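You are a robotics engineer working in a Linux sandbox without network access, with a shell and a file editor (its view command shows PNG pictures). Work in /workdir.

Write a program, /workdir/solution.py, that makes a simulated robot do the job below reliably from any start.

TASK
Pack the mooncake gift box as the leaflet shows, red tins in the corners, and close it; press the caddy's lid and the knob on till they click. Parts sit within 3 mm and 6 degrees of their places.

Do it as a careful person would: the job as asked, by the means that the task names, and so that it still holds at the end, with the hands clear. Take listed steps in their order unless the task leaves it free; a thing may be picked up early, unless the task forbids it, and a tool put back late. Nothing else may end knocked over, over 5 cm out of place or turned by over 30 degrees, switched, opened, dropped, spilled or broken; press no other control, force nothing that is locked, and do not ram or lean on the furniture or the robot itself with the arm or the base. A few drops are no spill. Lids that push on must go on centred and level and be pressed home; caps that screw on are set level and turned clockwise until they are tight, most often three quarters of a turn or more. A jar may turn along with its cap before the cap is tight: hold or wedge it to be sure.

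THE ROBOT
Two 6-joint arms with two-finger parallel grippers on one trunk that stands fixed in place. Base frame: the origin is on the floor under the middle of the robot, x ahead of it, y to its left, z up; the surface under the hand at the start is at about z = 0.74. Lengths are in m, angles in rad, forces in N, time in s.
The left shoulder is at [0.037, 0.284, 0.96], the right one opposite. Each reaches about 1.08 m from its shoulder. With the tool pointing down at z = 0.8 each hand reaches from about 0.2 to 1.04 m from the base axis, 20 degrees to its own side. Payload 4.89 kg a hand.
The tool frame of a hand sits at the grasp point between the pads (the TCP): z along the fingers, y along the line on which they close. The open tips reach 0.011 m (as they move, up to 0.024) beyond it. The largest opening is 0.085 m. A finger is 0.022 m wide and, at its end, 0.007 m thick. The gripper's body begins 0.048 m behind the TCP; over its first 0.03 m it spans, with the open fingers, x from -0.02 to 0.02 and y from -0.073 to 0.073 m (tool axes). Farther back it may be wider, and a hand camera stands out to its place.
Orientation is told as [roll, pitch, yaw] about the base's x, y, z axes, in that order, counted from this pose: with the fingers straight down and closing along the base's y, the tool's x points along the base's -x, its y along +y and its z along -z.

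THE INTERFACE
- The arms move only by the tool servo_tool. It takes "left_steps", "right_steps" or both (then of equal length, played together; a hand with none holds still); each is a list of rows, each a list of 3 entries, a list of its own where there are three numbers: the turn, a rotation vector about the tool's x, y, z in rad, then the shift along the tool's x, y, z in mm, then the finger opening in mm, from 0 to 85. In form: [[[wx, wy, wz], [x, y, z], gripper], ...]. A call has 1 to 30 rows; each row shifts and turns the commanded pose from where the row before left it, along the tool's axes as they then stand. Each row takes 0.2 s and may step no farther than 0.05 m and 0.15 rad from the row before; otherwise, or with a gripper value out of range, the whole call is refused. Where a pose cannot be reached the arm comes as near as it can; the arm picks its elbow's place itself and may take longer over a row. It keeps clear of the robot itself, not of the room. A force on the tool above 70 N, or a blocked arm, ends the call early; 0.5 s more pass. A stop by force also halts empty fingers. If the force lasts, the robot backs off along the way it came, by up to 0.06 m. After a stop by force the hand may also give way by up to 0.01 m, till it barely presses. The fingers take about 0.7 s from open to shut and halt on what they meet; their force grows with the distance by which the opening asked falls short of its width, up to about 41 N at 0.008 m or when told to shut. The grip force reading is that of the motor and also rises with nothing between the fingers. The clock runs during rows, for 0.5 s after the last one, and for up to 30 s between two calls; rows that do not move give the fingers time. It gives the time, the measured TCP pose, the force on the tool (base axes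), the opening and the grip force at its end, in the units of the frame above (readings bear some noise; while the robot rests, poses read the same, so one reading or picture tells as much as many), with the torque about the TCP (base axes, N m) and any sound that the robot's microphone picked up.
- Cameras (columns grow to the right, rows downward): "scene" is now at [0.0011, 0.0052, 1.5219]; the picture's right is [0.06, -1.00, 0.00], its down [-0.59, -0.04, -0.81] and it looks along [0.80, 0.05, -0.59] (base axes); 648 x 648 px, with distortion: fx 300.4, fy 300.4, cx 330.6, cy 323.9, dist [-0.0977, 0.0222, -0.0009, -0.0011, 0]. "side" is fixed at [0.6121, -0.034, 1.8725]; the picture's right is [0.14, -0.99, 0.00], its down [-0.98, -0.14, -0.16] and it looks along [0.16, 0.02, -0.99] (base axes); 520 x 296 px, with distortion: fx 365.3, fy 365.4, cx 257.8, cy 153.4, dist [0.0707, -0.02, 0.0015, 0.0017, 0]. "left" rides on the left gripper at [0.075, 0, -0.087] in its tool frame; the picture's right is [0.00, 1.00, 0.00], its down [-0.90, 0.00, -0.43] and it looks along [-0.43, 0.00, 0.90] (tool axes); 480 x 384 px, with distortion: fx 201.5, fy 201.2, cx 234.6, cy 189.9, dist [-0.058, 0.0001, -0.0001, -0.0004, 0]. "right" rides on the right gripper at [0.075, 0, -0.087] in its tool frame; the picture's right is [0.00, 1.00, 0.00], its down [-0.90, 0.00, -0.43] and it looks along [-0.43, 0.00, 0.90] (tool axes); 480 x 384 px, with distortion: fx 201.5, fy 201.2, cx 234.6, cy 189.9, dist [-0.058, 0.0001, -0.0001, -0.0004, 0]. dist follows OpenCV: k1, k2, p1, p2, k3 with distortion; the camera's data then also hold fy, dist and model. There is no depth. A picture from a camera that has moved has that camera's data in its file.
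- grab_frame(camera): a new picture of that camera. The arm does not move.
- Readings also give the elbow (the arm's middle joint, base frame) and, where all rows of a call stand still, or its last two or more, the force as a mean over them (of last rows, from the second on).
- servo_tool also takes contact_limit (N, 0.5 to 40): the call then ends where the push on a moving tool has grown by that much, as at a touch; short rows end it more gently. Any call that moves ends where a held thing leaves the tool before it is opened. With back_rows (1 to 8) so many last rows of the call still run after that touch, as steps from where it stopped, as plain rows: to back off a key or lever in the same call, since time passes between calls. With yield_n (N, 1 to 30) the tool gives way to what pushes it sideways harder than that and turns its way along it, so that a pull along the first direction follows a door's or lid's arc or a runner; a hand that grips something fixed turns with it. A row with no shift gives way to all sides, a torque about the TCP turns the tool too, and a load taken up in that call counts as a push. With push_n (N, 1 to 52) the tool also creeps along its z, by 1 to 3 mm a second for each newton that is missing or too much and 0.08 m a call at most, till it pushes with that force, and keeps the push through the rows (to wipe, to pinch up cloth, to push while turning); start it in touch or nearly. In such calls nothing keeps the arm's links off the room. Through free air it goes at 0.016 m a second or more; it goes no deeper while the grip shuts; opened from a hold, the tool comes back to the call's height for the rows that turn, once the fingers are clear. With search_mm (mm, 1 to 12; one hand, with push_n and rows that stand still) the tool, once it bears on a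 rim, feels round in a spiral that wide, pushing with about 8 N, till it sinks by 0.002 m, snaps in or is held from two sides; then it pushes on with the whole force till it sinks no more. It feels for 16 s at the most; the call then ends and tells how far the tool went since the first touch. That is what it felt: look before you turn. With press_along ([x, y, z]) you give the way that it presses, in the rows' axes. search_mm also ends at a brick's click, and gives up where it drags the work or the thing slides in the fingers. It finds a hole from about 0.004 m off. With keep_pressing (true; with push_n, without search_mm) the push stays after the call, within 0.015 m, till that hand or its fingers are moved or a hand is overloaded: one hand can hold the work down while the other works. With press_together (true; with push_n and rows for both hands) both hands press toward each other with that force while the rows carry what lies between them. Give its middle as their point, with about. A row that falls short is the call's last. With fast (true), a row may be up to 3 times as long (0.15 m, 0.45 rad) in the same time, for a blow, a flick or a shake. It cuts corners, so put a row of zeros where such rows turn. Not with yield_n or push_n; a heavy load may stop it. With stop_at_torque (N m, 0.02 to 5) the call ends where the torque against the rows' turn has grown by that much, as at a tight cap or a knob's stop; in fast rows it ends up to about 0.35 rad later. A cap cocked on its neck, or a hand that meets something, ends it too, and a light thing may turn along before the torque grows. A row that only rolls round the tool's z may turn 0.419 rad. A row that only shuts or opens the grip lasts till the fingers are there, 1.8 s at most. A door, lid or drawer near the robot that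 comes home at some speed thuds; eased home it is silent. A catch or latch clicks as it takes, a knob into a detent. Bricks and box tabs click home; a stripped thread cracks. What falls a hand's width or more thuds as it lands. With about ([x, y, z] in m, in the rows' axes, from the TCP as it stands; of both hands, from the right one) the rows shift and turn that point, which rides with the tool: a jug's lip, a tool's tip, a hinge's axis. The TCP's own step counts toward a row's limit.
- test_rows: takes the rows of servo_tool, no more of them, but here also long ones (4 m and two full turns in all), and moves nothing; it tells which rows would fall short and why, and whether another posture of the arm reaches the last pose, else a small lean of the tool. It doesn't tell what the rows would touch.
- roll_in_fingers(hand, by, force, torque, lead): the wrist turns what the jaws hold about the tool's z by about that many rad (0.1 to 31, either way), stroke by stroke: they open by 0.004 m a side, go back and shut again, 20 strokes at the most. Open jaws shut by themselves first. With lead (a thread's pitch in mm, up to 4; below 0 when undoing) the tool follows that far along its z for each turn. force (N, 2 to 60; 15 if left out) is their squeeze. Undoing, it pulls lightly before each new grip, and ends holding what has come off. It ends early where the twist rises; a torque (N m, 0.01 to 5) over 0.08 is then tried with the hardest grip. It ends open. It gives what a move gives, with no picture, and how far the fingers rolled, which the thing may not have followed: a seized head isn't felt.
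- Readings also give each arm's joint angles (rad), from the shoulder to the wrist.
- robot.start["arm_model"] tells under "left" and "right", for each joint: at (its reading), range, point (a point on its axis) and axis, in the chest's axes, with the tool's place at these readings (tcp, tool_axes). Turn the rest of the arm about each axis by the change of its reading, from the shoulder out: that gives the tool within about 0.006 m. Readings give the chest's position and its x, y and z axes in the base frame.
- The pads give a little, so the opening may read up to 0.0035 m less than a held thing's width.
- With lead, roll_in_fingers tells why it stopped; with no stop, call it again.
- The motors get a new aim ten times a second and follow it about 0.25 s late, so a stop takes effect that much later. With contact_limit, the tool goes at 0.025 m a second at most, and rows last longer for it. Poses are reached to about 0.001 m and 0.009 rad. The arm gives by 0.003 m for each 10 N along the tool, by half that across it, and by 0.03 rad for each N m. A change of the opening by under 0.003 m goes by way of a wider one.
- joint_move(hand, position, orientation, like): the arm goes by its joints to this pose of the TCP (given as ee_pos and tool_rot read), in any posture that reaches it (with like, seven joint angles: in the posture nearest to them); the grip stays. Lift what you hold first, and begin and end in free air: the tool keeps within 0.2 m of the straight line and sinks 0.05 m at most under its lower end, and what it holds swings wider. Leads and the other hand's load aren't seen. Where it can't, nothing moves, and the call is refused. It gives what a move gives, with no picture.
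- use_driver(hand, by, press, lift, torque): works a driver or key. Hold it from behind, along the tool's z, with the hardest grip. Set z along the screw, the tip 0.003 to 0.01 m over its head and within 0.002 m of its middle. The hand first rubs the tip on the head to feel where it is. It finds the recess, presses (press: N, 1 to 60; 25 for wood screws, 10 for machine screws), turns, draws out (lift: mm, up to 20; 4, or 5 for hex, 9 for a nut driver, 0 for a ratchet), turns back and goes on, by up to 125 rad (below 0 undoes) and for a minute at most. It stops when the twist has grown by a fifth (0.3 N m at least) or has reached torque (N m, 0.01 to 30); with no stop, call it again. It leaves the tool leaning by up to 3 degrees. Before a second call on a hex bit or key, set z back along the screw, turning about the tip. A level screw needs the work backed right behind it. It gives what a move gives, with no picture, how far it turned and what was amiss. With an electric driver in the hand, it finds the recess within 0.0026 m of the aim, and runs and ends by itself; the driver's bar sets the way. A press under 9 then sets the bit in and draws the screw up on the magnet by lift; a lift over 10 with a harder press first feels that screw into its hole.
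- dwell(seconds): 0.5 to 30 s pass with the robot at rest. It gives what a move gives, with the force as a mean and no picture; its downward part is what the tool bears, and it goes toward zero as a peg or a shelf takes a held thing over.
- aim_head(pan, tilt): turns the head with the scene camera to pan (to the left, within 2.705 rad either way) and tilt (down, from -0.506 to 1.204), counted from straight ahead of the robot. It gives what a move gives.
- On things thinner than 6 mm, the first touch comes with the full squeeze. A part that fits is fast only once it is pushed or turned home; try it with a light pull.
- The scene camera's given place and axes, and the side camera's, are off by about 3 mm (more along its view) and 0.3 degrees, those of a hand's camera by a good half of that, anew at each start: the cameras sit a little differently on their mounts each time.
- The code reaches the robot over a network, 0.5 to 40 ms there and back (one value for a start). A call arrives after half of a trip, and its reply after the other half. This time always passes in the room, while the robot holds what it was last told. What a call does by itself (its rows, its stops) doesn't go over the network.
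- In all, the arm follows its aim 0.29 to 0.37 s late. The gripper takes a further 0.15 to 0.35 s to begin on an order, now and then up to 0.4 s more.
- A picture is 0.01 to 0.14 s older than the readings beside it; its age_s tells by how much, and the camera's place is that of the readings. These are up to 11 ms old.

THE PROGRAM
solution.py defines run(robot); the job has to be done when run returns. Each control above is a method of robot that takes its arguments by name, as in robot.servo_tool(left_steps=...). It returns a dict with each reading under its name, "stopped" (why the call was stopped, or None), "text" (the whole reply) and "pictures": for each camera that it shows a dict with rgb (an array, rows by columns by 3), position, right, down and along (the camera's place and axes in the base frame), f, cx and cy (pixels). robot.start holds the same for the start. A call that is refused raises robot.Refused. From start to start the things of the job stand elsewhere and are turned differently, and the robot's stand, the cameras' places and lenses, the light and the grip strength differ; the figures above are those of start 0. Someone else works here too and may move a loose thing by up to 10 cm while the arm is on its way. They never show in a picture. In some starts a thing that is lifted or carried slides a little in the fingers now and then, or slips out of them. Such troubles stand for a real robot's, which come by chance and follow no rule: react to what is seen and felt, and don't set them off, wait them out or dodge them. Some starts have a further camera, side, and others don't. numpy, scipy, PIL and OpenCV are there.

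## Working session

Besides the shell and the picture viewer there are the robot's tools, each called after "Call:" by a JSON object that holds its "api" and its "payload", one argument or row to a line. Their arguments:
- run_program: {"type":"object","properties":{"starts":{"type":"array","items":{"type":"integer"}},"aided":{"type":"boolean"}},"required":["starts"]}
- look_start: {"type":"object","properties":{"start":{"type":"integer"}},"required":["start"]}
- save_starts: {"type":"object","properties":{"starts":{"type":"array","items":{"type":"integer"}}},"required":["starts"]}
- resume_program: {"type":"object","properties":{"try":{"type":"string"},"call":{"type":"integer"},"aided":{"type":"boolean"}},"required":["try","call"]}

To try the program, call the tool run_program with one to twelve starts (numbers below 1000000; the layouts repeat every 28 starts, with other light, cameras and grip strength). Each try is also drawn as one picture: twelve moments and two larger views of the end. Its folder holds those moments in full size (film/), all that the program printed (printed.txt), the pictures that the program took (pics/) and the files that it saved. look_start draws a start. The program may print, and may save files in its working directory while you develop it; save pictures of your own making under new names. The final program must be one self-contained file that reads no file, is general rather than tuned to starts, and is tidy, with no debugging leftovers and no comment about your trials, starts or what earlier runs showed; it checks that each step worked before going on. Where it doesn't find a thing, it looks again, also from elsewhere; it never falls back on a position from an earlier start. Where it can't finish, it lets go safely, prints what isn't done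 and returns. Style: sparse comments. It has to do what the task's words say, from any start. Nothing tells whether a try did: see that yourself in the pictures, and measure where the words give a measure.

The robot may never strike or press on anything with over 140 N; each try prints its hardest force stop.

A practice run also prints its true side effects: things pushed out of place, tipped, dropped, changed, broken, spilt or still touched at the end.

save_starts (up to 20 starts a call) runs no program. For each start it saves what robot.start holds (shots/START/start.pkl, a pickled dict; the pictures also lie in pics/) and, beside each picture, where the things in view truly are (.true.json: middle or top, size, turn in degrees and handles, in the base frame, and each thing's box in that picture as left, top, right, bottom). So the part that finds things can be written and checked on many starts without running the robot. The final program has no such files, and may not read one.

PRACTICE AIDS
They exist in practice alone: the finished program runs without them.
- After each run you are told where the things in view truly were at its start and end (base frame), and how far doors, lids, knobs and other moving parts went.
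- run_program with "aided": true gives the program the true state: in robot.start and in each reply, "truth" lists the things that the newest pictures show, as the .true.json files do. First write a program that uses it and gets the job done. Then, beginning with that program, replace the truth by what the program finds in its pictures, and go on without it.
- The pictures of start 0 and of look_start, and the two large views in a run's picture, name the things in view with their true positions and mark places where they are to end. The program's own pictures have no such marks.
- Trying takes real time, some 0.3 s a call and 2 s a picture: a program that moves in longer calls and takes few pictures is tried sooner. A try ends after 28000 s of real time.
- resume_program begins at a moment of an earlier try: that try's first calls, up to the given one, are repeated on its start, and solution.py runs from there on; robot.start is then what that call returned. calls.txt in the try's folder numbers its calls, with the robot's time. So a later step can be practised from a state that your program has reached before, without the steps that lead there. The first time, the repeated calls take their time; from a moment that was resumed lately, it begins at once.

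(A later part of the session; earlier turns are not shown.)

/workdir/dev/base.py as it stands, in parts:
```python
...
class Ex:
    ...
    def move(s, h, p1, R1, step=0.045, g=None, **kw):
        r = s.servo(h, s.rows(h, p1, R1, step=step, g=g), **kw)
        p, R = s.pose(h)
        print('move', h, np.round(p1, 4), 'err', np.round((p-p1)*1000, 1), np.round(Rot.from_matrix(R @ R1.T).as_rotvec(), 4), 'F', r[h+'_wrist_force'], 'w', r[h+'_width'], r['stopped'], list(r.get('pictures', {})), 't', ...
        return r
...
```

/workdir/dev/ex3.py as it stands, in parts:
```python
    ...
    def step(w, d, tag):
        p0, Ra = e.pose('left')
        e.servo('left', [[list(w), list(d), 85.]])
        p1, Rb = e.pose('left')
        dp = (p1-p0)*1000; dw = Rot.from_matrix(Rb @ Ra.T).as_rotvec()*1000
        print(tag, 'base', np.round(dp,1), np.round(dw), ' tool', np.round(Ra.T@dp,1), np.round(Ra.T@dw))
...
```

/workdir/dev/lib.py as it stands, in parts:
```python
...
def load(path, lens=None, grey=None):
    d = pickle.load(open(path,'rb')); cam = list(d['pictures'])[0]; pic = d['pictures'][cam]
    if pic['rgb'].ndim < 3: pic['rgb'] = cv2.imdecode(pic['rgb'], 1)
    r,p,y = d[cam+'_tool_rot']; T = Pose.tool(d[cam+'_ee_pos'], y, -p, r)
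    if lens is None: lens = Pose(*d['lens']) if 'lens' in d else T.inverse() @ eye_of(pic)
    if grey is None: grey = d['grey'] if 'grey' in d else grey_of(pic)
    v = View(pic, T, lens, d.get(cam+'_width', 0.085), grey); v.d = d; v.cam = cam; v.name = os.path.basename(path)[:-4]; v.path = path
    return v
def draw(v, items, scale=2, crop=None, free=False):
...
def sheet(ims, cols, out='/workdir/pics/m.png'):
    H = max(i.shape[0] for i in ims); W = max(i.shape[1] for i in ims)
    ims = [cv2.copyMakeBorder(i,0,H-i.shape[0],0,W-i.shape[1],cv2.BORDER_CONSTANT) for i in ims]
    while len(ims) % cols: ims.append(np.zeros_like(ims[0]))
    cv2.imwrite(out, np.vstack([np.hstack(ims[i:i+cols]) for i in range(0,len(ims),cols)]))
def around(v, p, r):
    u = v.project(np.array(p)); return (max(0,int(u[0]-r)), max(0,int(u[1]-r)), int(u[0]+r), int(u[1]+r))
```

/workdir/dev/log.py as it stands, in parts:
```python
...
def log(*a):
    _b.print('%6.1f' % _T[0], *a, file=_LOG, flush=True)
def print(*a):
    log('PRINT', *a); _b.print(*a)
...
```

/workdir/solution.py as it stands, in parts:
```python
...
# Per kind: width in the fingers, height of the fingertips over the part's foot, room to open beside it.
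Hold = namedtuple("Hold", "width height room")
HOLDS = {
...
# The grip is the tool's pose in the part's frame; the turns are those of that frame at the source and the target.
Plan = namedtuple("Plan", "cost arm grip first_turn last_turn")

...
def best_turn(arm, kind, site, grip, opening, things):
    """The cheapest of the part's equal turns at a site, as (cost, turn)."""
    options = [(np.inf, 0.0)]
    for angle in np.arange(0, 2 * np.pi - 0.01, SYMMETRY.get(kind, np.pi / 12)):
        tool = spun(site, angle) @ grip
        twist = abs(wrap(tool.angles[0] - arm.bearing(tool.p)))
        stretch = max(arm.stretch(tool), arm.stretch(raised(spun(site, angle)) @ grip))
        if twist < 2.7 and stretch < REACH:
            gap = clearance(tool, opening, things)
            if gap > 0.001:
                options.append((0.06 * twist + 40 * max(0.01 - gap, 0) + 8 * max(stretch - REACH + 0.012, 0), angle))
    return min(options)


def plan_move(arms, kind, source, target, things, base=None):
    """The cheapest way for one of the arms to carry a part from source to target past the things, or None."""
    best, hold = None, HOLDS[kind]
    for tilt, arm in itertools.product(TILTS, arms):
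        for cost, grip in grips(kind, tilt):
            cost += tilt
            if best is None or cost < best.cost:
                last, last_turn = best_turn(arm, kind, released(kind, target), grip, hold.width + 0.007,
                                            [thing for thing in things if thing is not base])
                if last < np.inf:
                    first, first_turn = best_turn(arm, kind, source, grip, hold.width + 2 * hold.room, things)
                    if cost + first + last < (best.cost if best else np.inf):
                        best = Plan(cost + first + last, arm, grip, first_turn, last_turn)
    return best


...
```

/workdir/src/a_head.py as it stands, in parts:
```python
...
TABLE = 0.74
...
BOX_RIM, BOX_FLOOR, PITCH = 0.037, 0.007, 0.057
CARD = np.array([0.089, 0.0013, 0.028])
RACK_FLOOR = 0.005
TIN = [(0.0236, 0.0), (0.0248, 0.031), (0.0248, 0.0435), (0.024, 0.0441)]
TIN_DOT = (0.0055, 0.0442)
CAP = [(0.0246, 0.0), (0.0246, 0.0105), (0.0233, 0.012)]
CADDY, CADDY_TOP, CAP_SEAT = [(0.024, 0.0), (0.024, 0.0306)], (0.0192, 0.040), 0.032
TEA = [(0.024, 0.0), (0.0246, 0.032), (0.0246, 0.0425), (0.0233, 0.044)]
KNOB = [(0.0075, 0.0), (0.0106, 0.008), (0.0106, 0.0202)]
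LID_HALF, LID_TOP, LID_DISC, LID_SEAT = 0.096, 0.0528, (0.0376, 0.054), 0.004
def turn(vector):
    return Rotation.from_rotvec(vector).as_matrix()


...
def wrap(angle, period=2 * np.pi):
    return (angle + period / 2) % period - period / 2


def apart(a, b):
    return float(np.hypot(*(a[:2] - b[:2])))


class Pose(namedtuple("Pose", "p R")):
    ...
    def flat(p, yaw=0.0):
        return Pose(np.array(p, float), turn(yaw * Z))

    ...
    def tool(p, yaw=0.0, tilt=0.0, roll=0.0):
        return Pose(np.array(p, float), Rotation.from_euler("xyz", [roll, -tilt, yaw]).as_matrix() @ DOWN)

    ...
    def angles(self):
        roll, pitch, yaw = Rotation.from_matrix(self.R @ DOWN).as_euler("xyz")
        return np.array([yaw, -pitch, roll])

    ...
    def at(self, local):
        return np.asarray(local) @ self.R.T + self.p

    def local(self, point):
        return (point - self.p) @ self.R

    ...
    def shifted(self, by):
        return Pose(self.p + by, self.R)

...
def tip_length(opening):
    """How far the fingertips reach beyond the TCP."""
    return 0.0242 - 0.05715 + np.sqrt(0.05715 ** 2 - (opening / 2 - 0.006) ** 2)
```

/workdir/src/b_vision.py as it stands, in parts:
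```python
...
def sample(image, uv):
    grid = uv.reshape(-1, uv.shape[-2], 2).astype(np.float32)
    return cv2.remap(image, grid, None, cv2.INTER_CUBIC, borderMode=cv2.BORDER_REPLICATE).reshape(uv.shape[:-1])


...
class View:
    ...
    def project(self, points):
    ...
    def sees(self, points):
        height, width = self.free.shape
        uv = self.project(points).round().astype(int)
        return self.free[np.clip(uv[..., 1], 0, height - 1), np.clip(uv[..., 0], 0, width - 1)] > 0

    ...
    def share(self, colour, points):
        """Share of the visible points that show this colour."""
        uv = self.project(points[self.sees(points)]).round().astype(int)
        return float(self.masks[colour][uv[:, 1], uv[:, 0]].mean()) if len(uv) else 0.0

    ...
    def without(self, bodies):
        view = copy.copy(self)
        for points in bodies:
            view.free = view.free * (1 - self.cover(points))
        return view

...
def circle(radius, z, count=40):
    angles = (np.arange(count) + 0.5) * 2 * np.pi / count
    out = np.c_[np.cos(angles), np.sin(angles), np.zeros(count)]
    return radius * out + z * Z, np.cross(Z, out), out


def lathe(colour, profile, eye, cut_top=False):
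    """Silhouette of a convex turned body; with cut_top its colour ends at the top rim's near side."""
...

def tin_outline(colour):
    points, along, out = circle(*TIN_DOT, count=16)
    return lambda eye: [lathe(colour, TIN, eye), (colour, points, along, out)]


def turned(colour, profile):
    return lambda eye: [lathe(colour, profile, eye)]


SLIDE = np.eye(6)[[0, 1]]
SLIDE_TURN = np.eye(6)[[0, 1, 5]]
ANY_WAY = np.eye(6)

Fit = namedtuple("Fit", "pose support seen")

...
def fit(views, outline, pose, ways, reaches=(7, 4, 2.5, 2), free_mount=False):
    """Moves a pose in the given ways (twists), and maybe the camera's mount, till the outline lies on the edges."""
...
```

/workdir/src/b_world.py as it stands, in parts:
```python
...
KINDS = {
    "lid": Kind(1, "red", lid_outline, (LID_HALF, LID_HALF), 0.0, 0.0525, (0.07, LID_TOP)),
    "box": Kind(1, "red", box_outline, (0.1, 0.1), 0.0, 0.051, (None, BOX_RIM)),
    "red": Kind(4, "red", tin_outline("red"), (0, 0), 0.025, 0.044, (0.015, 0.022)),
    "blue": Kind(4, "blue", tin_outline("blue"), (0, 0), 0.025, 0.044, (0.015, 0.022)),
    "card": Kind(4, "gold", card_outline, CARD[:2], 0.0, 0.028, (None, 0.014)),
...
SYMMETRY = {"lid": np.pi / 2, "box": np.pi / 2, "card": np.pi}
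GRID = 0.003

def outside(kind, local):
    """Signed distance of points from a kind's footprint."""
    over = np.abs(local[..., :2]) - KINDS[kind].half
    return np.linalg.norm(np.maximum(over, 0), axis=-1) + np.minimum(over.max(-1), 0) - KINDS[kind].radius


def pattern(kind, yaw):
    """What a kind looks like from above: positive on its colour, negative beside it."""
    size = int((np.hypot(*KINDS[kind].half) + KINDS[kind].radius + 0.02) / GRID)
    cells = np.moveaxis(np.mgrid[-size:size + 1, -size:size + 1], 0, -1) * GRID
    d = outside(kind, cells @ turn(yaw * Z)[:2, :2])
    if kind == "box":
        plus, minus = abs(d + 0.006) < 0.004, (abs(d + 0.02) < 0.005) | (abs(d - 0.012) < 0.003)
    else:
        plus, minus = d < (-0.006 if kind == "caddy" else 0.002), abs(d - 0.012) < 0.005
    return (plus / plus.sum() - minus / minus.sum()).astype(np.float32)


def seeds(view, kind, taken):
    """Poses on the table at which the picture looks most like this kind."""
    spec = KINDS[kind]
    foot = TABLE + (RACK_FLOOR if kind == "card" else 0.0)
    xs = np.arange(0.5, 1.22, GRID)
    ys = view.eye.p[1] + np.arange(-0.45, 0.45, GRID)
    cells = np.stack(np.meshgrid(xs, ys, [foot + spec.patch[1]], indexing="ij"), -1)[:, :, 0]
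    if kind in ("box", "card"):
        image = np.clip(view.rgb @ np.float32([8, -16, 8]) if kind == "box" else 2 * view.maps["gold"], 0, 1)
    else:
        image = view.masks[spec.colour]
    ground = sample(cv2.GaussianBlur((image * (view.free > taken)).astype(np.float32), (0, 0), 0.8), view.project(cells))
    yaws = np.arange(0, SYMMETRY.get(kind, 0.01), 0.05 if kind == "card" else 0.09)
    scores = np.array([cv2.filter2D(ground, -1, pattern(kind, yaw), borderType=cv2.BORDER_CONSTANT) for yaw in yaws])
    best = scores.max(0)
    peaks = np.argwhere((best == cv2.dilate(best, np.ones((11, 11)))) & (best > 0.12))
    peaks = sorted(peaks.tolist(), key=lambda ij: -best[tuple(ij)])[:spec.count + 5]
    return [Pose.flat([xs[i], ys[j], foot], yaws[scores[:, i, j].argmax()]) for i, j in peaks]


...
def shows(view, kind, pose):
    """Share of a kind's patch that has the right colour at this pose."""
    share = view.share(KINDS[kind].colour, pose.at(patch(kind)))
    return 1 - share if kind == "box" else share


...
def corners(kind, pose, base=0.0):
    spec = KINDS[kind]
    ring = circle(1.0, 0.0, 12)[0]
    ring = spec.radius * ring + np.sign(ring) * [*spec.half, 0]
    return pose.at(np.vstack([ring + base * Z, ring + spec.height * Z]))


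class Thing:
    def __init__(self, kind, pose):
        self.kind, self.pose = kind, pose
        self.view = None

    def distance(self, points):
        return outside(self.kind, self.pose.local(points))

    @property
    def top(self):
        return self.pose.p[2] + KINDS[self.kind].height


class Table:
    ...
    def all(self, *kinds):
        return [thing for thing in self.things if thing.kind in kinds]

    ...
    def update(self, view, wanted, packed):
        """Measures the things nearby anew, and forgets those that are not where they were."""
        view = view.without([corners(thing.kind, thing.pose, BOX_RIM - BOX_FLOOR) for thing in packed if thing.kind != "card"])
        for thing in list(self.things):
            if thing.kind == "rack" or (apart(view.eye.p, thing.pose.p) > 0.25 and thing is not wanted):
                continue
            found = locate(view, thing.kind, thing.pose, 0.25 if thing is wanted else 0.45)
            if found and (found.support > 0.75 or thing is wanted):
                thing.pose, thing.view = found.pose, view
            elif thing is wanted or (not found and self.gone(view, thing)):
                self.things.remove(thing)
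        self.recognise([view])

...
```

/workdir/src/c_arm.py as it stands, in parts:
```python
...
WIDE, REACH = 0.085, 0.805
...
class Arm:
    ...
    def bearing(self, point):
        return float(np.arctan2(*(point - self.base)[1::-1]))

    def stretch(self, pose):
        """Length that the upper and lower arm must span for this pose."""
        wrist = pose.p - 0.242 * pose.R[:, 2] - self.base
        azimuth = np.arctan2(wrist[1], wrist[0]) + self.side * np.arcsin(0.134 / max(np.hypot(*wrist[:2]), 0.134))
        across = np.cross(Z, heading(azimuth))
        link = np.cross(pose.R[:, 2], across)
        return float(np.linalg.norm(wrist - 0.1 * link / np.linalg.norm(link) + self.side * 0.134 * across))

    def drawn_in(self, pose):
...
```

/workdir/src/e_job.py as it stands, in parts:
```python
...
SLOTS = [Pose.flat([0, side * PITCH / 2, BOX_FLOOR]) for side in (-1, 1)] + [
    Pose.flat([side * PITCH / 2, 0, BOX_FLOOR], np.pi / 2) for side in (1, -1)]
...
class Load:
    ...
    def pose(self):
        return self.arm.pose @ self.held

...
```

View /workdir/pics/m.png

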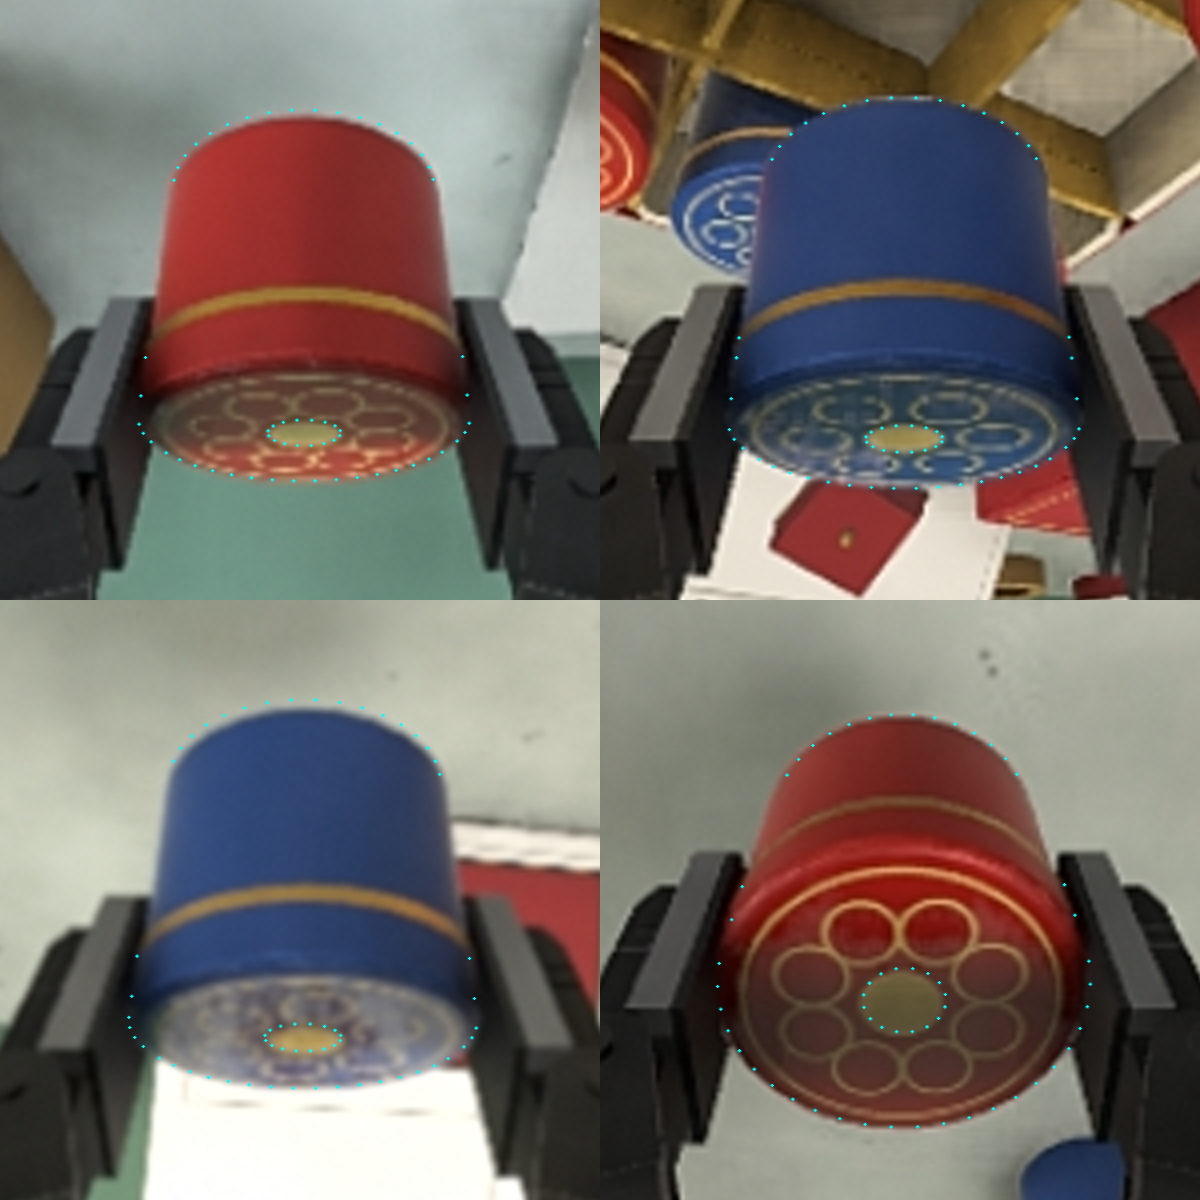

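```bash
cd /workdir && cat > dev/t.py <<'E'
exec(open('/workdir/dev/lib.py').read())
import re, ast
from scipy.optimize import least_squares
V={'red':[],'blue':[],'tea':[],'cap':[],'knob':[]}
for run in glob.glob('runs/01[78]_*'):
    L=open(run+'/log.txt').read().splitlines(); first=False
    for l in L:
        if ' pick ' in l: first=True; tilt=float(l.split()[5])
        if 'inhand' in l and first:
            first=False; k=l.split()[3]
            d=ast.literal_eval(re.findall(r'\[[-0-9., ]+\]', l)[0])
            if k in V and abs(d[2])<3:
                v=load(run+'/'+l.split()[2]+'.pkl'); V[k].append((v,v.tool@Pose(*v.d['load'][1:]),tilt))
pickle.dump({k:[(v.path,tuple(p),t) for v,p,t in x] for k,x in V.items()},open('dev/inhand.pk','wb'))
def prof(q): return [(q[0],0.0),(q[1],q[2]),(q[1],0.031),(q[3],0.0315),(q[3],q[4]),(q[5],0.0441)]
def ev(P,show=False):
    out=[]
    for k in('red','blue'):
        points, along, o = circle(*TIN_DOT, count=16)
        ol=lambda eye:[lathe(k,P,eye),(k,points,along,o)]
        for v,p,t in V[k]:
            f=fit([v],ol,p,np.eye(6)[:3],(4,2,2)); out.append([t,*(p.local(f.pose.p)*1000),f.support])
    out=np.array(out)
    return ' '.join('[%.1f %.1f s%.2f]'%tuple(out[m][:,[1,3,4]].mean(0)) for m in (out[:,0]<0.05,(out[:,0]>0.05)&(out[:,0]<0.35),out[:,0]>0.35))+' sd %s'%out[:,1:4].std(0).round(2)
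for P in [TIN,[(0.0228,0),(0.0248,0.031),(0.0248,0.0435),(0.024,0.0441)],[(0.022,0),(0.024,0.0015),(0.0248,0.031),(0.0248,0.0435),(0.024,0.0441)],
          [(0.022,0),(0.0238,0.002),(0.0248,0.031),(0.0248,0.0425),(0.0235,0.0441)],[(0.0225,0),(0.0238,0.003),(0.0248,0.031),(0.0248,0.0425),(0.0235,0.0441)],[(0.0228,0),(0.0248,0.031),(0.0248,0.0425),(0.0235,0.0441)],[(0.0232,0.0008),(0.0248,0.031),(0.0248,0.0425),(0.0235,0.0441)]]:
    print(P,'\n   ',ev(P))
E
python dev/t.py
```

```text
[(0.0236, 0.0), (0.0248, 0.031), (0.0248, 0.0435), (0.024, 0.0441)] 
    [0.3 0.5 s1.00] [0.9 -0.1 s0.98] [1.9 -0.3 s0.93] sd [0.73 0.37 0.41]
[(0.0228, 0), (0.0248, 0.031), (0.0248, 0.0435), (0.024, 0.0441)] 
    [-1.1 2.0 s0.98] [-0.5 0.9 s0.94] [0.5 0.3 s0.90] sd [0.75 0.37 0.77]
[(0.022, 0), (0.024, 0.0015), (0.0248, 0.031), (0.0248, 0.0435), (0.024, 0.0441)] 
    [0.2 0.6 s1.00] [0.3 0.3 s0.98] [0.5 0.3 s0.94] sd [0.41 0.36 0.31]
[(0.022, 0), (0.0238, 0.002), (0.0248, 0.031), (0.0248, 0.0425), (0.0235, 0.0441)] 
    [-0.5 1.4 s1.00] [-0.7 1.1 s0.98] [-0.6 0.7 s0.93] sd [0.39 0.36 0.38]
[(0.0225, 0), (0.0238, 0.003), (0.0248, 0.031), (0.0248, 0.0425), (0.0235, 0.0441)] 
    [-1.1 2.0 s1.00] [-1.1 1.3 s0.98] [-0.1 0.6 s0.92] sd [0.57 0.36 0.62]
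[(0.0228, 0), (0.0248, 0.031), (0.0248, 0.0425), (0.0235, 0.0441)] 
    [-1.1 2.1 s1.00] [-0.6 1.1 s0.94] [0.4 0.4 s0.89] sd [0.72 0.37 0.74]
[(0.0232, 0.0008), (0.0248, 0.031), (0.0248, 0.0425), (0.0235, 0.0441)] 
    [-0.9 1.9 s1.00] [-0.7 1.1 s0.98] [-0.1 0.6 s0.92] sd [0.51 0.36 0.58]
```

```bash
cd /workdir && sed -i 's/^TIN = .*/TIN = [(0.0219, 0.0), (0.0239, 0.0015), (0.0248, 0.031), (0.0248, 0.0435), (0.024, 0.0441)]/' src/a_head.py && cat > dev/t.py <<'E'
exec(open('/workdir/dev/lib.py').read())
V=pickle.load(open('dev/inhand.pk','rb'))
ims=[]
for k,n,r,s in (('knob',6,30,5),('tea',2,60,2.5)):
  for path,p,t in V[k][:n]:
    v=load(path); pose=Pose(*p)
    ims.append(draw(v,[(k,pose)],s,around(v,pose.at(KINDS[k].height/2*Z),r)))
sheet(ims,4)
import re
for run in sorted(glob.glob('runs/018*')):
    L=open(run+'/log.txt').read().splitlines()
    vs=[int(re.search(r'see v(\d+) box',' '.join(L[i:i+4])).group(1)) for i,l in enumerate(L) if 'seated' in l]
    o=[]
    for n,vn in enumerate(vs):
        v=load(run+'/v%03d.pkl'%vn); box=[Pose(p,R) for k,p,R in v.d['things'] if k=='box'][0]
        box=fit([v],box_outline,box,SLIDE_TURN).pose
        for s in SLOTS[n:n+2]:
            seat=box@s
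            f=fit([v],card_outline,seat,np.array([np.r_[seat.R[:,1],0,0,0]]),(3,2))
            top=seat.at(np.outer(np.linspace(-0.08,0.08,40),X)+CARD[2]*Z)
            o.append('%.2f/%.2f/%4.1f'%(f.support,v.share('gold',top),seat.local(f.pose.p)[1]*1000))
        o.append('|')
    print(' '.join(o))
E
python dev/t.py
```

```text
0.89/1.00/-1.4 0.00/0.00/ 0.0 | 0.86/0.97/ 0.5 0.00/0.05/ 4.0 | 0.81/1.00/-1.0 0.00/0.08/ 0.0 | 0.62/1.00/ 1.1 |
0.96/1.00/-1.3 0.00/0.00/ 0.0 | 0.91/1.00/ 0.9 0.00/0.05/ 0.4 | 0.85/1.00/-1.0 0.00/0.09/ 0.0 | 0.92/1.00/ 0.8 |
0.84/0.97/-1.6 0.00/0.00/ 0.0 | 0.84/1.00/ 1.3 0.00/0.07/ 0.0 | 0.88/1.00/-0.8 0.00/0.06/ 0.0 | 0.81/1.00/ 2.2 |
0.84/1.00/-1.3 0.00/0.00/ 0.0 | 0.86/1.00/ 0.7 0.00/0.05/ 3.9 | 0.89/1.00/-1.7 0.00/0.09/ 0.0 | 0.88/1.00/ 1.7 |
0.86/1.00/-1.4 0.00/0.00/ 0.0 | 0.95/1.00/ 0.4 0.00/0.05/ 0.0 | 0.75/1.00/-0.8 0.00/0.12/ 0.0 | 0.70/1.00/ 1.3 |
0.89/1.00/-1.4 0.00/0.00/ 0.0 | 0.88/0.97/ 0.4 0.00/0.05/ 0.0 | 0.71/1.00/-1.2 0.00/0.12/ 0.0 | 0.81/1.00/ 0.9 |
```

View /workdir/pics/m.png

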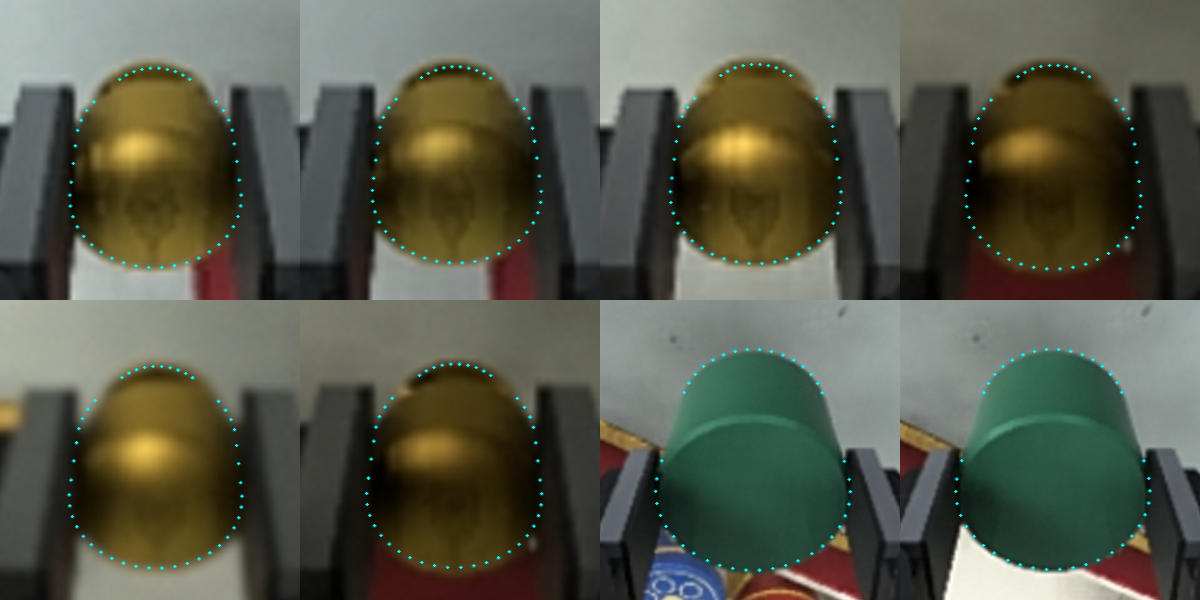

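```bash
cd /workdir && cat > dev/t.py <<'E'
exec(open('/workdir/dev/lib.py').read())
V={k:[(load(path),Pose(*p)) for path,p,t in x] for k,x in pickle.load(open('dev/inhand.pk','rb')).items() if k in('knob','tea','cap')}
def ev(k,c,P):
    out=[]
    for v,p in V[k]:
        f=fit([v],turned(c,P),p,np.eye(6)[:3],(4,2,2)); r=[*(p.local(f.pose.p)*1000),f.support]
        if k=='knob':
            u=load(v.path[:-7]+'%03d.pkl'%(int(v.name[1:])-1)); g=Pose.flat([*[x for kk,x,R in v.d['things']+u.d['things'] if kk=='knob'][-1][:2],TABLE])
            a=fit([u],turned(c,P),g,SLIDE); b=fit([u],turned(c,KNOB),g,SLIDE); r+=[*(1000*(a.pose.p-b.pose.p)@Pose.flat([0,0,0],p.yaw).R)[:1],a.support]
        out.append(r)
    out=np.array(out); print(k,P,'\n    ',out.mean(0).round(2),out.std(0).round(2))
for P in [KNOB,[(0.009,0),(0.011,0.012),(0.011,0.017),(0.009,0.020)],[(0.009,0),(0.011,0.012),(0.011,0.0185),(0.009,0.0205)],[(0.009,0),(0.0108,0.010),(0.0108,0.019),(0.0095,0.0205)],[(0.0087,0),(0.0108,0.010),(0.0108,0.0195)],[(0.009,0),(0.011,0.012),(0.011,0.019)]]: ev('knob','brass',P)
for P in [TEA,[(0.0225,0),(0.024,0.0012),(0.0246,0.032),(0.0246,0.0425),(0.0233,0.044)],[(0.0232,0),(0.024,0.001),(0.0246,0.032),(0.0246,0.0425),(0.0233,0.044)]]: ev('tea','green',P)
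ev('cap','green',CAP)
E
python dev/t.py
```

```text
knob [(0.0075, 0.0), (0.0106, 0.008), (0.0106, 0.0202)] 
     [-2.1  -0.05  2.58  0.94  0.    0.93] [0.89 0.39 1.25 0.04 0.   0.05]
knob [(0.009, 0), (0.011, 0.012), (0.011, 0.017), (0.009, 0.02)] 
     [-0.87 -0.03  3.34  0.99  0.89  0.94] [0.89 0.31 1.28 0.02 0.04 0.03]
knob [(0.009, 0), (0.011, 0.012), (0.011, 0.0185), (0.009, 0.0205)] 
     [ 0.57 -0.04  0.72  0.99  0.45  0.94] [0.87 0.29 1.23 0.02 0.07 0.02]
knob [(0.009, 0), (0.0108, 0.01), (0.0108, 0.019), (0.0095, 0.0205)] 
     [ 0.89 -0.03  0.1   0.99  0.45  0.96] [0.88 0.3  1.25 0.02 0.07 0.02]
knob [(0.0087, 0), (0.0108, 0.01), (0.0108, 0.0195)] 
     [ 0.62 -0.02 -0.08  0.99  0.17  0.94] [0.9  0.3  1.27 0.02 0.07 0.02]
knob [(0.009, 0), (0.011, 0.012), (0.011, 0.019)] 
     [ 1.28 -0.04 -0.6   0.99  0.31  0.94] [0.88 0.29 1.24 0.02 0.07 0.02]
tea [(0.024, 0.0), (0.0246, 0.032), (0.0246, 0.0425), (0.0233, 0.044)] 
     [0.45 0.02 0.28 1.  ] [0.37 0.39 0.49 0.  ]
tea [(0.0225, 0), (0.024, 0.0012), (0.0246, 0.032), (0.0246, 0.0425), (0.0233, 0.044)] 
     [-0.11  0.02  0.81  1.  ] [0.37 0.4  0.49 0.  ]
tea [(0.0232, 0), (0.024, 0.001), (0.0246, 0.032), (0.0246, 0.0425), (0.0233, 0.044)] 
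     [-0.02  0.02  0.72  1.  ] [0.37 0.4  0.49 0.  ]
cap [(0.0246, 0.0), (0.0246, 0.0105), (0.0233, 0.012)] 
     [0.02 0.02 0.53 1.  ] [0.24 0.47 0.4  0.  ]
```

```bash
cd /workdir && cp -r src dev/src_018 && python - <<'E'
def sub(path, pairs):
    s=open(path).read()
    for a,b in pairs:
        assert s.count(a)==1,(path,a,s.count(a))
        s=s.replace(a,b)
    open(path,'w').write(s)
sub('src/a_head.py',[
("KNOB = [(0.0075, 0.0), (0.0106, 0.008), (0.0106, 0.0202)]","KNOB = [(0.0087, 0.0), (0.0108, 0.010), (0.0108, 0.0195)]"),
("TIN_DOT = (0.0055, 0.0442)","TIN_DOT, TIN_BAND = (0.0055, 0.0442), (0.0248, 0.031)"),
("TEA = [(0.024, 0.0), (0.0246, 0.032)","TEA = [(0.0235, 0.0), (0.024, 0.001), (0.0246, 0.032)"),
])
sub('src/b_vision.py',[
('''def tin_outline(colour):
    points, along, out = circle(*TIN_DOT, count=16)
    return lambda eye: [lathe(colour, TIN, eye), (colour, points, along, out)]
''','''def dot_outline(colour):
    points, along, out = circle(*TIN_DOT, count=16)
    return lambda eye: [(colour, points, along, out)] if eye[2] - TIN_DOT[1] > 0.2 * np.linalg.norm(eye) else []


def tin_outline(colour):
    dot = dot_outline(colour)
    return lambda eye: [lathe(colour, TIN, eye)] + dot(eye)
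'''),
("SLIDE = np.eye(6)[[0, 1]]\nSLIDE_TURN = np.eye(6)[[0, 1, 5]]\nANY_WAY = np.eye(6)\n",
 "ANY_WAY = np.eye(6)\nSLIDE, SLIDE_TURN, SHIFT = ANY_WAY[[0, 1]], ANY_WAY[[0, 1, 5]], ANY_WAY[:3]\n"),
])
sub('src/b_world.py',[
('(0.1, 0.1), 0.0, 0.051,','(0.1, 0.1), 0.0, 0.038,'),
('''    foot = TABLE + (RACK_FLOOR if kind == "card" else 0.0)
''','''    foot = foot_of(kind)
'''),
('''def outside(kind, local):''','''def foot_of(kind):
    return TABLE + (RACK_FLOOR if kind == "card" else 0.0)


def outside(kind, local):'''),
('''class Thing:
    def __init__(self, kind, pose):
        self.kind, self.pose = kind, pose
        self.view = None

    def distance(self, points):
        return outside(self.kind, self.pose.local(points))

    @property
    def top(self):
        return self.pose.p[2] + KINDS[self.kind].height
''','''def sits(view, kind, seat):
    """Where a packed part is seen to sit; None unless it is in its place."""
    if kind == "card":
        edge = seat.at(np.outer(np.linspace(-0.08, 0.08, 40), X) + CARD[2] * Z)
        return seat if view.share("gold", edge) > 0.8 else None
    outline, height = (KINDS["cap"].outline, CAP_SEAT) if kind == "tea" else (dot_outline(kind), 0.0)
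    found = fit([view], outline, seat.shifted(height * Z), SLIDE, (5, 3, 2))
    pose = found.pose.shifted(-height * Z)
    top = pose.at(circle(0.019, KINDS[kind].height)[0])
    if found.support > 0.65 and found.seen > 0.6 and apart(pose.p, seat.p) < 0.006 and view.share(KINDS[kind].colour, top) > 0.3:
        return pose


class Thing:
    def __init__(self, kind, pose):
        self.kind, self.pose = kind, pose

    @property
    def top(self):
        return corners(self.kind, self.pose)[:, 2].max()

    @property
    def stands(self):
        """Whether it stands upright on the table, or in the rack."""
        return self.pose.lean < 0.01 and abs(self.pose.p[2] - foot_of(self.kind)) < 0.001

    def distance(self, points):
        return outside(self.kind, self.pose.local(points))

    def gap(self, points):
        """Least distance of the points that are low enough to touch it."""
        distances = self.distance(points[points[:, 2] < self.top + 0.0015])
        return (abs(distances + 0.0114) - 0.0032 if self.kind == "box" else distances).min(initial=1.0)
'''),
('''            if thing.kind == "rack" or (apart(view.eye.p, thing.pose.p) > 0.25 and thing is not wanted):''',
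 '''            if thing.kind == "rack" or not thing.stands or (apart(view.eye.p, thing.pose.p) > 0.25 and thing is not wanted):'''),
("                thing.pose, thing.view = found.pose, view\n","                thing.pose = found.pose\n"),
])
sub('src/c_arm.py',[
('''    def stretch(self, pose):
        """Length that the upper and lower arm must span for this pose."""
        wrist''','''    def forearm_end(self, pose):
        """Where the forearm ends for this pose, counted from the shoulder."""
        wrist'''),
('''        return float(np.linalg.norm(wrist - 0.1 * link / np.linalg.norm(link) + self.side * 0.134 * across))
''','''        return wrist - 0.1 * link / np.linalg.norm(link) + self.side * 0.134 * across

    def stretch(self, pose):
        return float(np.linalg.norm(self.forearm_end(pose)))

    def strain(self, pose):
        """How awkward a pose is for the arm; infinite where it can't be taken."""
        end, twist = self.forearm_end(pose), abs(wrap(pose.angles[0] - self.bearing(pose.p)))
        stretch = np.linalg.norm(end)
        if twist > 2.7 or stretch > REACH or self.base[2] + end[2] < TABLE + 0.115:
            return np.inf
        return 0.06 * twist + 8 * max(stretch - REACH + 0.012, 0)
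'''),
])
E
cat > src/b_xfallen.py <<'E'


# ---------------------------------------------------------------- parts that have fallen

def middle_of(kind, pose):
    return pose.at(KINDS[kind].height / 2 * Z)


def lying(kind, middle, yaw, lean):
    """A part's pose with its middle here; a divider leans sideways, other parts toward the yaw."""
    axes = turn(yaw * Z) @ turn(lean * (X if kind == "card" else Y))
    return Pose(middle - KINDS[kind].height / 2 * axes[:, 2], axes)


def flipped(kind, pose):
    return pose @ Pose(KINDS[kind].height * Z, turn(np.pi * Y))


def strays(views, kind, known, near, span):
    """Spots, as (middle, yaw), that the views show in a kind's colour and that no known thing explains."""
    spec = KINDS[kind]
    steps, levels = np.arange(-span, span, GRID), TABLE + np.arange(0.003, 0.085, 0.01)
    xs, ys = near[0] + steps[abs(near[0] + steps - 0.86) < 0.33], near[1] + steps
    cells = np.stack(np.meshgrid(levels, xs, ys, indexing="ij"), -1)[..., [1, 2, 0]]
    coloured, seen = 0.0, 0.5
    for view in views:
        alike = [corners(t.kind, t.pose) for t in known if KINDS[t.kind].colour == spec.colour and t.kind != "box"]
        free, uv = view.without(alike).free.astype(np.float32), view.project(cells)
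        coloured, seen = coloured + sample(free * view.masks[spec.colour], uv), seen + sample(free, uv)
    yaws = np.arange(0, SYMMETRY.get(kind, 0.01), 0.08)
    filters = [pattern(kind, yaw, CARD[2] / 2 if kind == "card" else 0.0) for yaw in yaws]
    scores = np.array([[cv2.filter2D(level, -1, mask, borderType=cv2.BORDER_CONSTANT) for level in coloured / seen]
                       for mask in filters])
    best = scores.max((0, 1))
    peaks = np.argwhere((best == cv2.dilate(best, np.ones((9, 9)))) & (best > 0.12)).tolist()
    spots = []
    for i, j in sorted(peaks, key=lambda ij: -best[tuple(ij)])[:3]:
        yaw, level = np.unravel_index(scores[..., i, j].argmax(), scores.shape[:2])
        spots.append((cells[level, i, j], yaws[yaw]))
    return spots


def marks(views, kind, pose):
    """How clearly the marks show that tell a part's top from its foot: a tin's band and dot, a divider's slots."""
    values = []
    for view in views:
        if kind == "card":
            points = np.array([[x * PITCH / 2, 0, z] for x in (-1, 1) for z in (0.018, 0.021, 0.024, 0.027)])
        else:
            eye, (band, _, out) = pose.local(view.eye.p), circle(*TIN_BAND)
            facing = np.sum((eye - band) * out, 1) > 0.25 * np.linalg.norm(eye)
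            points = np.vstack([band[facing], circle(0.003, TIN_DOT[1], 10 * int(eye[2] > 0.1))[0]])
        points = pose.at(points)[view.sees(pose.at(points))]
        if len(points):
            values += list(sample(view.maps[KINDS[kind].colour], view.project(points)[None])[0])
    return -np.mean(values) if values else -np.inf


def find_fallen(views, kind, known, near):
    """Pose of a part that may lie anyhow near a point, with its marks on top; None if the views don't show it."""
    outline, found = KINDS[kind].outline, []
    for middle, yaw in strays(views, kind, known, near, 0.24):
        if kind == "card":
            starts = [(yaw, lean) for lean in (-0.8, 0.0, 0.8, np.pi / 2)]
        elif kind == "lid":
            starts = [(yaw, 0.0)]
        else:
            starts = [(0.0, 0.0), (0.0, np.pi)] + [(k * np.pi / 4, np.pi / 2) for k in range(8)] + [
                (k * np.pi / 2, 0.7) for k in range(4)]
        for start in starts:
            pose, support, seen = fit(views, outline, lying(kind, middle, *start), ANY_WAY, (10, 10, 7, 7, 4, 2.5, 2))
            own = all(np.linalg.norm(middle_of(kind, pose) - middle_of(kind, t.pose)) > 0.012 for t in known if t.kind == kind)
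            if own and corners(kind, pose)[:, 2].min() > TABLE - 0.008 and np.mean([shows(v, kind, pose) for v in views]) > 0.4:
                found.append((support * min(seen + 0.3, 1), pose))
    score, pose = max(found, key=lambda pair: pair[0], default=(0, None))
    if score < 0.5:
        return None
    if kind in ("card", "red", "blue"):
        pose = max(pose, flipped(kind, pose), key=lambda pose: marks(views, kind, pose))
    return pose
E
python - <<'E'
s=open('/workdir/src/b_world.py').read()
s=s.replace("def pattern(kind, yaw):","def pattern(kind, yaw, grown=0.0):").replace("""d = outside(kind, cells @ turn(yaw * Z)[:2, :2])
""","""d = outside(kind, cells @ turn(yaw * Z)[:2, :2] * [1, CARD[1] / (CARD[1] + grown)])
""") if 0 else s
s=s.replace("def pattern(kind, yaw):","def pattern(kind, yaw, widened=0.0):").replace("""    d = outside(kind, cells @ turn(yaw * Z)[:2, :2])
""","""    d = outside(kind, np.maximum(abs(cells @ turn(yaw * Z)[:2, :2]) - [0, widened], 0))
""")
open('/workdir/src/b_world.py','w').write(s)
E
cat > src/d_plan.py <<'E'


# ---------------------------------------------------------------- choosing grasps

# Per kind: width in the fingers, height of the fingertips over the part's foot, room to open beside it.
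Hold = namedtuple("Hold", "width height room")
HOLDS = {
    "box": Hold(0.0065, 0.022, 0.010),
    "card": Hold(0.002, 0.0125, 0.009),
    "red": Hold(0.0496, 0.020, 0.007),
    "blue": Hold(0.0496, 0.020, 0.007),
    "caddy": Hold(0.048, 0.016, 0.007),
    "tea": Hold(0.0494, 0.0335, 0.007),
    "cap": Hold(0.0494, 0.002, 0.007),
    "knob": Hold(0.022, 0.008, 0.008),
    "lid": Hold(0.022, LID_TOP + 0.008, 0.008),
}
CARRY = TABLE + 0.074
TILTS = np.arange(0, 0.61, 0.1)

# A grip's pose is the tool's, in the part's frame; a plan's turns are those of that frame at the source and the target.
Grip = namedtuple("Grip", "cost pose width room")
Plan = namedtuple("Plan", "cost arm grip first_turn last_turn")


def grips(kind, tilts=TILTS):
    """Grips from above on an upright part; the tilt gains reach."""
    width, height, room = HOLDS[kind]
    tip = tip_length(width)
    yaws = {"lid": np.arange(6) * np.pi / 12, "box": (0.0, np.pi)}.get(kind, (0.0,))
    for tilt, yaw in itertools.product(tilts, yaws):
        tool = Pose.tool([0, 0, 0], yaw, tilt)
        pad, lowest = tool.at([0.008 * np.sin(tilt), 0, tip - 0.003]), tool.at([0.011, 0, tip])
        yield Grip(tilt, tool.shifted([-pad[0], 0.0886 * (kind == "box") - pad[1], height - lowest[2]]), width, room)


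def slanted_grips(kind):
    """Grips on a round part from any side, across it or on its ends."""
    width, height = HOLDS[kind].width, KINDS[kind].height
    levels = {"cap": [0.006, 0.009], "knob": [0.014], "tea": [0.022, 0.036]}.get(kind, [0.022, 0.034, 0.010])
    for (k, level), tilt, room in itertools.product(enumerate(levels), np.arange(-12, 12) * np.pi / 12, (0.006, 0.003)):
        tool = Pose.tool([0, 0, 0], 0.0, tilt)
        yield Grip(0.2 * k + 0.3 * (room < 0.005), tool.shifted(level * Z - tool.at((tip_length(width) - 0.004) * Z)), width, room)
    for short in (-0.004, 0.01) if height > 0.03 else ():
        tool = Pose.tool([0, 0, 0], roll=np.pi / 2)
        yield Grip(0.8, tool.shifted(height / 2 * Z - tool.at((tip_length(height) + short) * Z)), height, 0.002)


def edge_grips(pose):
    """Grips across a divider that lies flat, near its ends."""
    down = -Y * np.sign(pose.R[2, 1])
    for along, across, room in itertools.product((0.062, -0.062, 0.075, -0.075), (Z, -Z), (0.005, 0.003)):
        at = along * X + CARD[2] / 2 * Z - (tip_length(CARD[2]) - 0.002) * down
        yield Grip(abs(along) + 0.3 * (room < 0.005), Pose(at, np.c_[np.cross(across, down), across, down]), CARD[2], room)


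def spun(pose, angle):
    return pose @ Pose.flat([0, 0, 0], angle)


def raised(kind, pose, level=CARRY):
    """A part's pose, lifted till its lowest point is at this level."""
    return pose.shifted((level - corners(kind, pose)[:, 2].min()) * Z)


def hand_points(opening):
    """Points on the fingers, the gripper's body, the camera and the wrist, in the tool's frame."""
    tip, half = tip_length(opening), opening / 2
    sections = [(0.011, half, tip), (0.011, half + 0.007, tip), (0.011, half + 0.009, tip - 0.017),
                (0.011, half + 0.014, tip - 0.034), (0.019, half + 0.027, tip - 0.042), (0.02, 0.073, -0.048)]
    hand = [(a * x, b * y, z) for x, y, z in sections for a in (-1, 0, 1) for b in (-1, 1)]
    hand += itertools.product((-0.02, 0.02), (-0.025, 0, 0.025), (-0.048,))
    hand += itertools.product((0.055, 0.095), (-0.025, 0, 0.025), (-0.07, -0.1))
    return np.vstack([hand] + [circle(0.045, z, 8)[0] for z in (-0.09, -0.12, -0.15)])


def resting_on(tool, opening, level):
    """The tool's pose, shifted so that the hand's lowest point is at this level."""
    return tool.shifted((level - tool.at(hand_points(opening))[:, 2].min()) * Z)


def tool_at(kind, site, grip):
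    """The tool's pose for a part at a site; the fingers don't fit into the cells, so they stay over the box's rim."""
    tool = site @ grip.pose
    if kind in ("red", "blue") and site.lean < 0.01 and abs(site.p[2] - TABLE - BOX_FLOOR) < 0.003:
        return max(tool, resting_on(tool, grip.width, TABLE + BOX_RIM + 0.003), key=lambda pose: pose.p[2])
    return tool


def clearance(tool, opening, things):
    points = tool.at(hand_points(opening))
    if points[:, 2].min() < TABLE - 0.003 * (tool.R[2, 2] < -0.98):
        return -1.0
    return min((thing.gap(points) for thing in things if apart(thing.pose.p, tool.p) < 0.32), default=1.0)


def effort(arm, tool, opening, things):
    """What it costs to take a pose among these things; infinite where it can't be taken."""
    if tool.R[2, 2] > -0.45:
        return np.inf
    strain = max(arm.strain(tool), arm.strain(tool.shifted(max(CARRY + 0.04 - tool.p[2], 0) * Z)))
    gap = clearance(tool, opening, things) if strain < np.inf else 0.0
    return strain + 40 * max(0.01 - gap, 0) + 0.5 * abs(tool.R[2, 1]) if gap > 0.001 else np.inf


def best_turn(arm, kind, site, grip, room, things):
    """The cheapest of the part's equal turns at a site, as (cost, turn)."""
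    return min((effort(arm, tool_at(kind, spun(site, angle), grip), grip.width + 2 * room, things), angle)
               for angle in np.arange(0, 2 * np.pi - 0.01, SYMMETRY.get(kind, np.pi / 12)))


def plan_move(arms, kind, source, target, things, choices=None):
    """The cheapest way for one of the arms to carry a part from source to target past the things, or None."""
    best = Plan(np.inf, None, None, 0.0, 0.0)
    for grip, arm in itertools.product(choices or grips(kind), arms):
        if grip.cost < best.cost:
            last, last_turn = best_turn(arm, kind, target, grip, min(grip.room, 0.0035), things)
            if grip.cost + last < best.cost:
                first, first_turn = best_turn(arm, kind, source, grip, grip.room, things)
                if grip.cost + last + first < best.cost:
                    best = Plan(grip.cost + last + first, arm, grip, first_turn, last_turn)
    return best if best.arm else None


def free_spots(kind, near, things, margin=0.025):
    """Places on the table, well apart, with room for a part and the fingers; the nearest come first."""
    spots = np.array(list(itertools.product(np.arange(0.66, 0.98, 0.02), np.arange(-0.48, 0.52, 0.02), [TABLE])))
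    size = KINDS[kind].radius + np.hypot(*KINDS[kind].half)
    chosen = []
    for spot in sorted(spots[np.min([thing.distance(spots) for thing in things], axis=0) > size + margin],
                       key=lambda spot: apart(spot, near)):
        if all(apart(spot, other) > 0.07 for other in chosen):
            chosen.append(spot)
    return [Pose.flat(spot) for spot in chosen]


def within_reach(arms, kind, seat):
    choices = grips(kind, (0.0, 0.2) if kind == "card" else (0.4,))
    return any(best_turn(arm, kind, seat, grip, 0.0, [])[0] < 0.15 for grip in choices for arm in arms)


def plan_box_shift(arms, box, places, things):
    """The least shift and turn that brings the box's places within reach, as (pose, things in the way), or None."""
    steps = np.arange(-0.1, 0.101, 0.01)
    moves = sorted(itertools.product(steps[steps < 0.005], steps, (0.0, 0.2, -0.2, 0.4, -0.4)),
                   key=lambda move: np.hypot(*move[:2]) + 0.05 * abs(move[2]))
    places = sorted(places, key=lambda place: -box.at(place[1].p)[0])
    best = (np.inf, None)
    for x, y, yaw in moves:
        cost = np.hypot(x, y) + 0.05 * abs(yaw)
        if cost >= best[0]:
            break
        path = [Thing("box", Pose.flat(box.p + [part * x, part * y, 0], box.yaw + part * yaw)) for part in (0.35, 0.7, 1)]
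        blocking = [t for t in things if min(step.distance(rim_of(t)).min() for step in path) < 0.004]
        cost += sum(np.inf if t.kind in ("card", "rack", "lid") else 0.02 for t in blocking)
        if cost < best[0] and all(within_reach(arms, kind, path[-1].pose @ seat) for kind, seat in places):
            best = (cost, (path[-1].pose, blocking))
    return best[1]


def rim_of(thing):
    ring = corners(thing.kind, thing.pose)[:12]
    return np.linspace(ring, np.roll(ring, 1, axis=0), 6).reshape(-1, 3)
E
```

```text
(no output)
```

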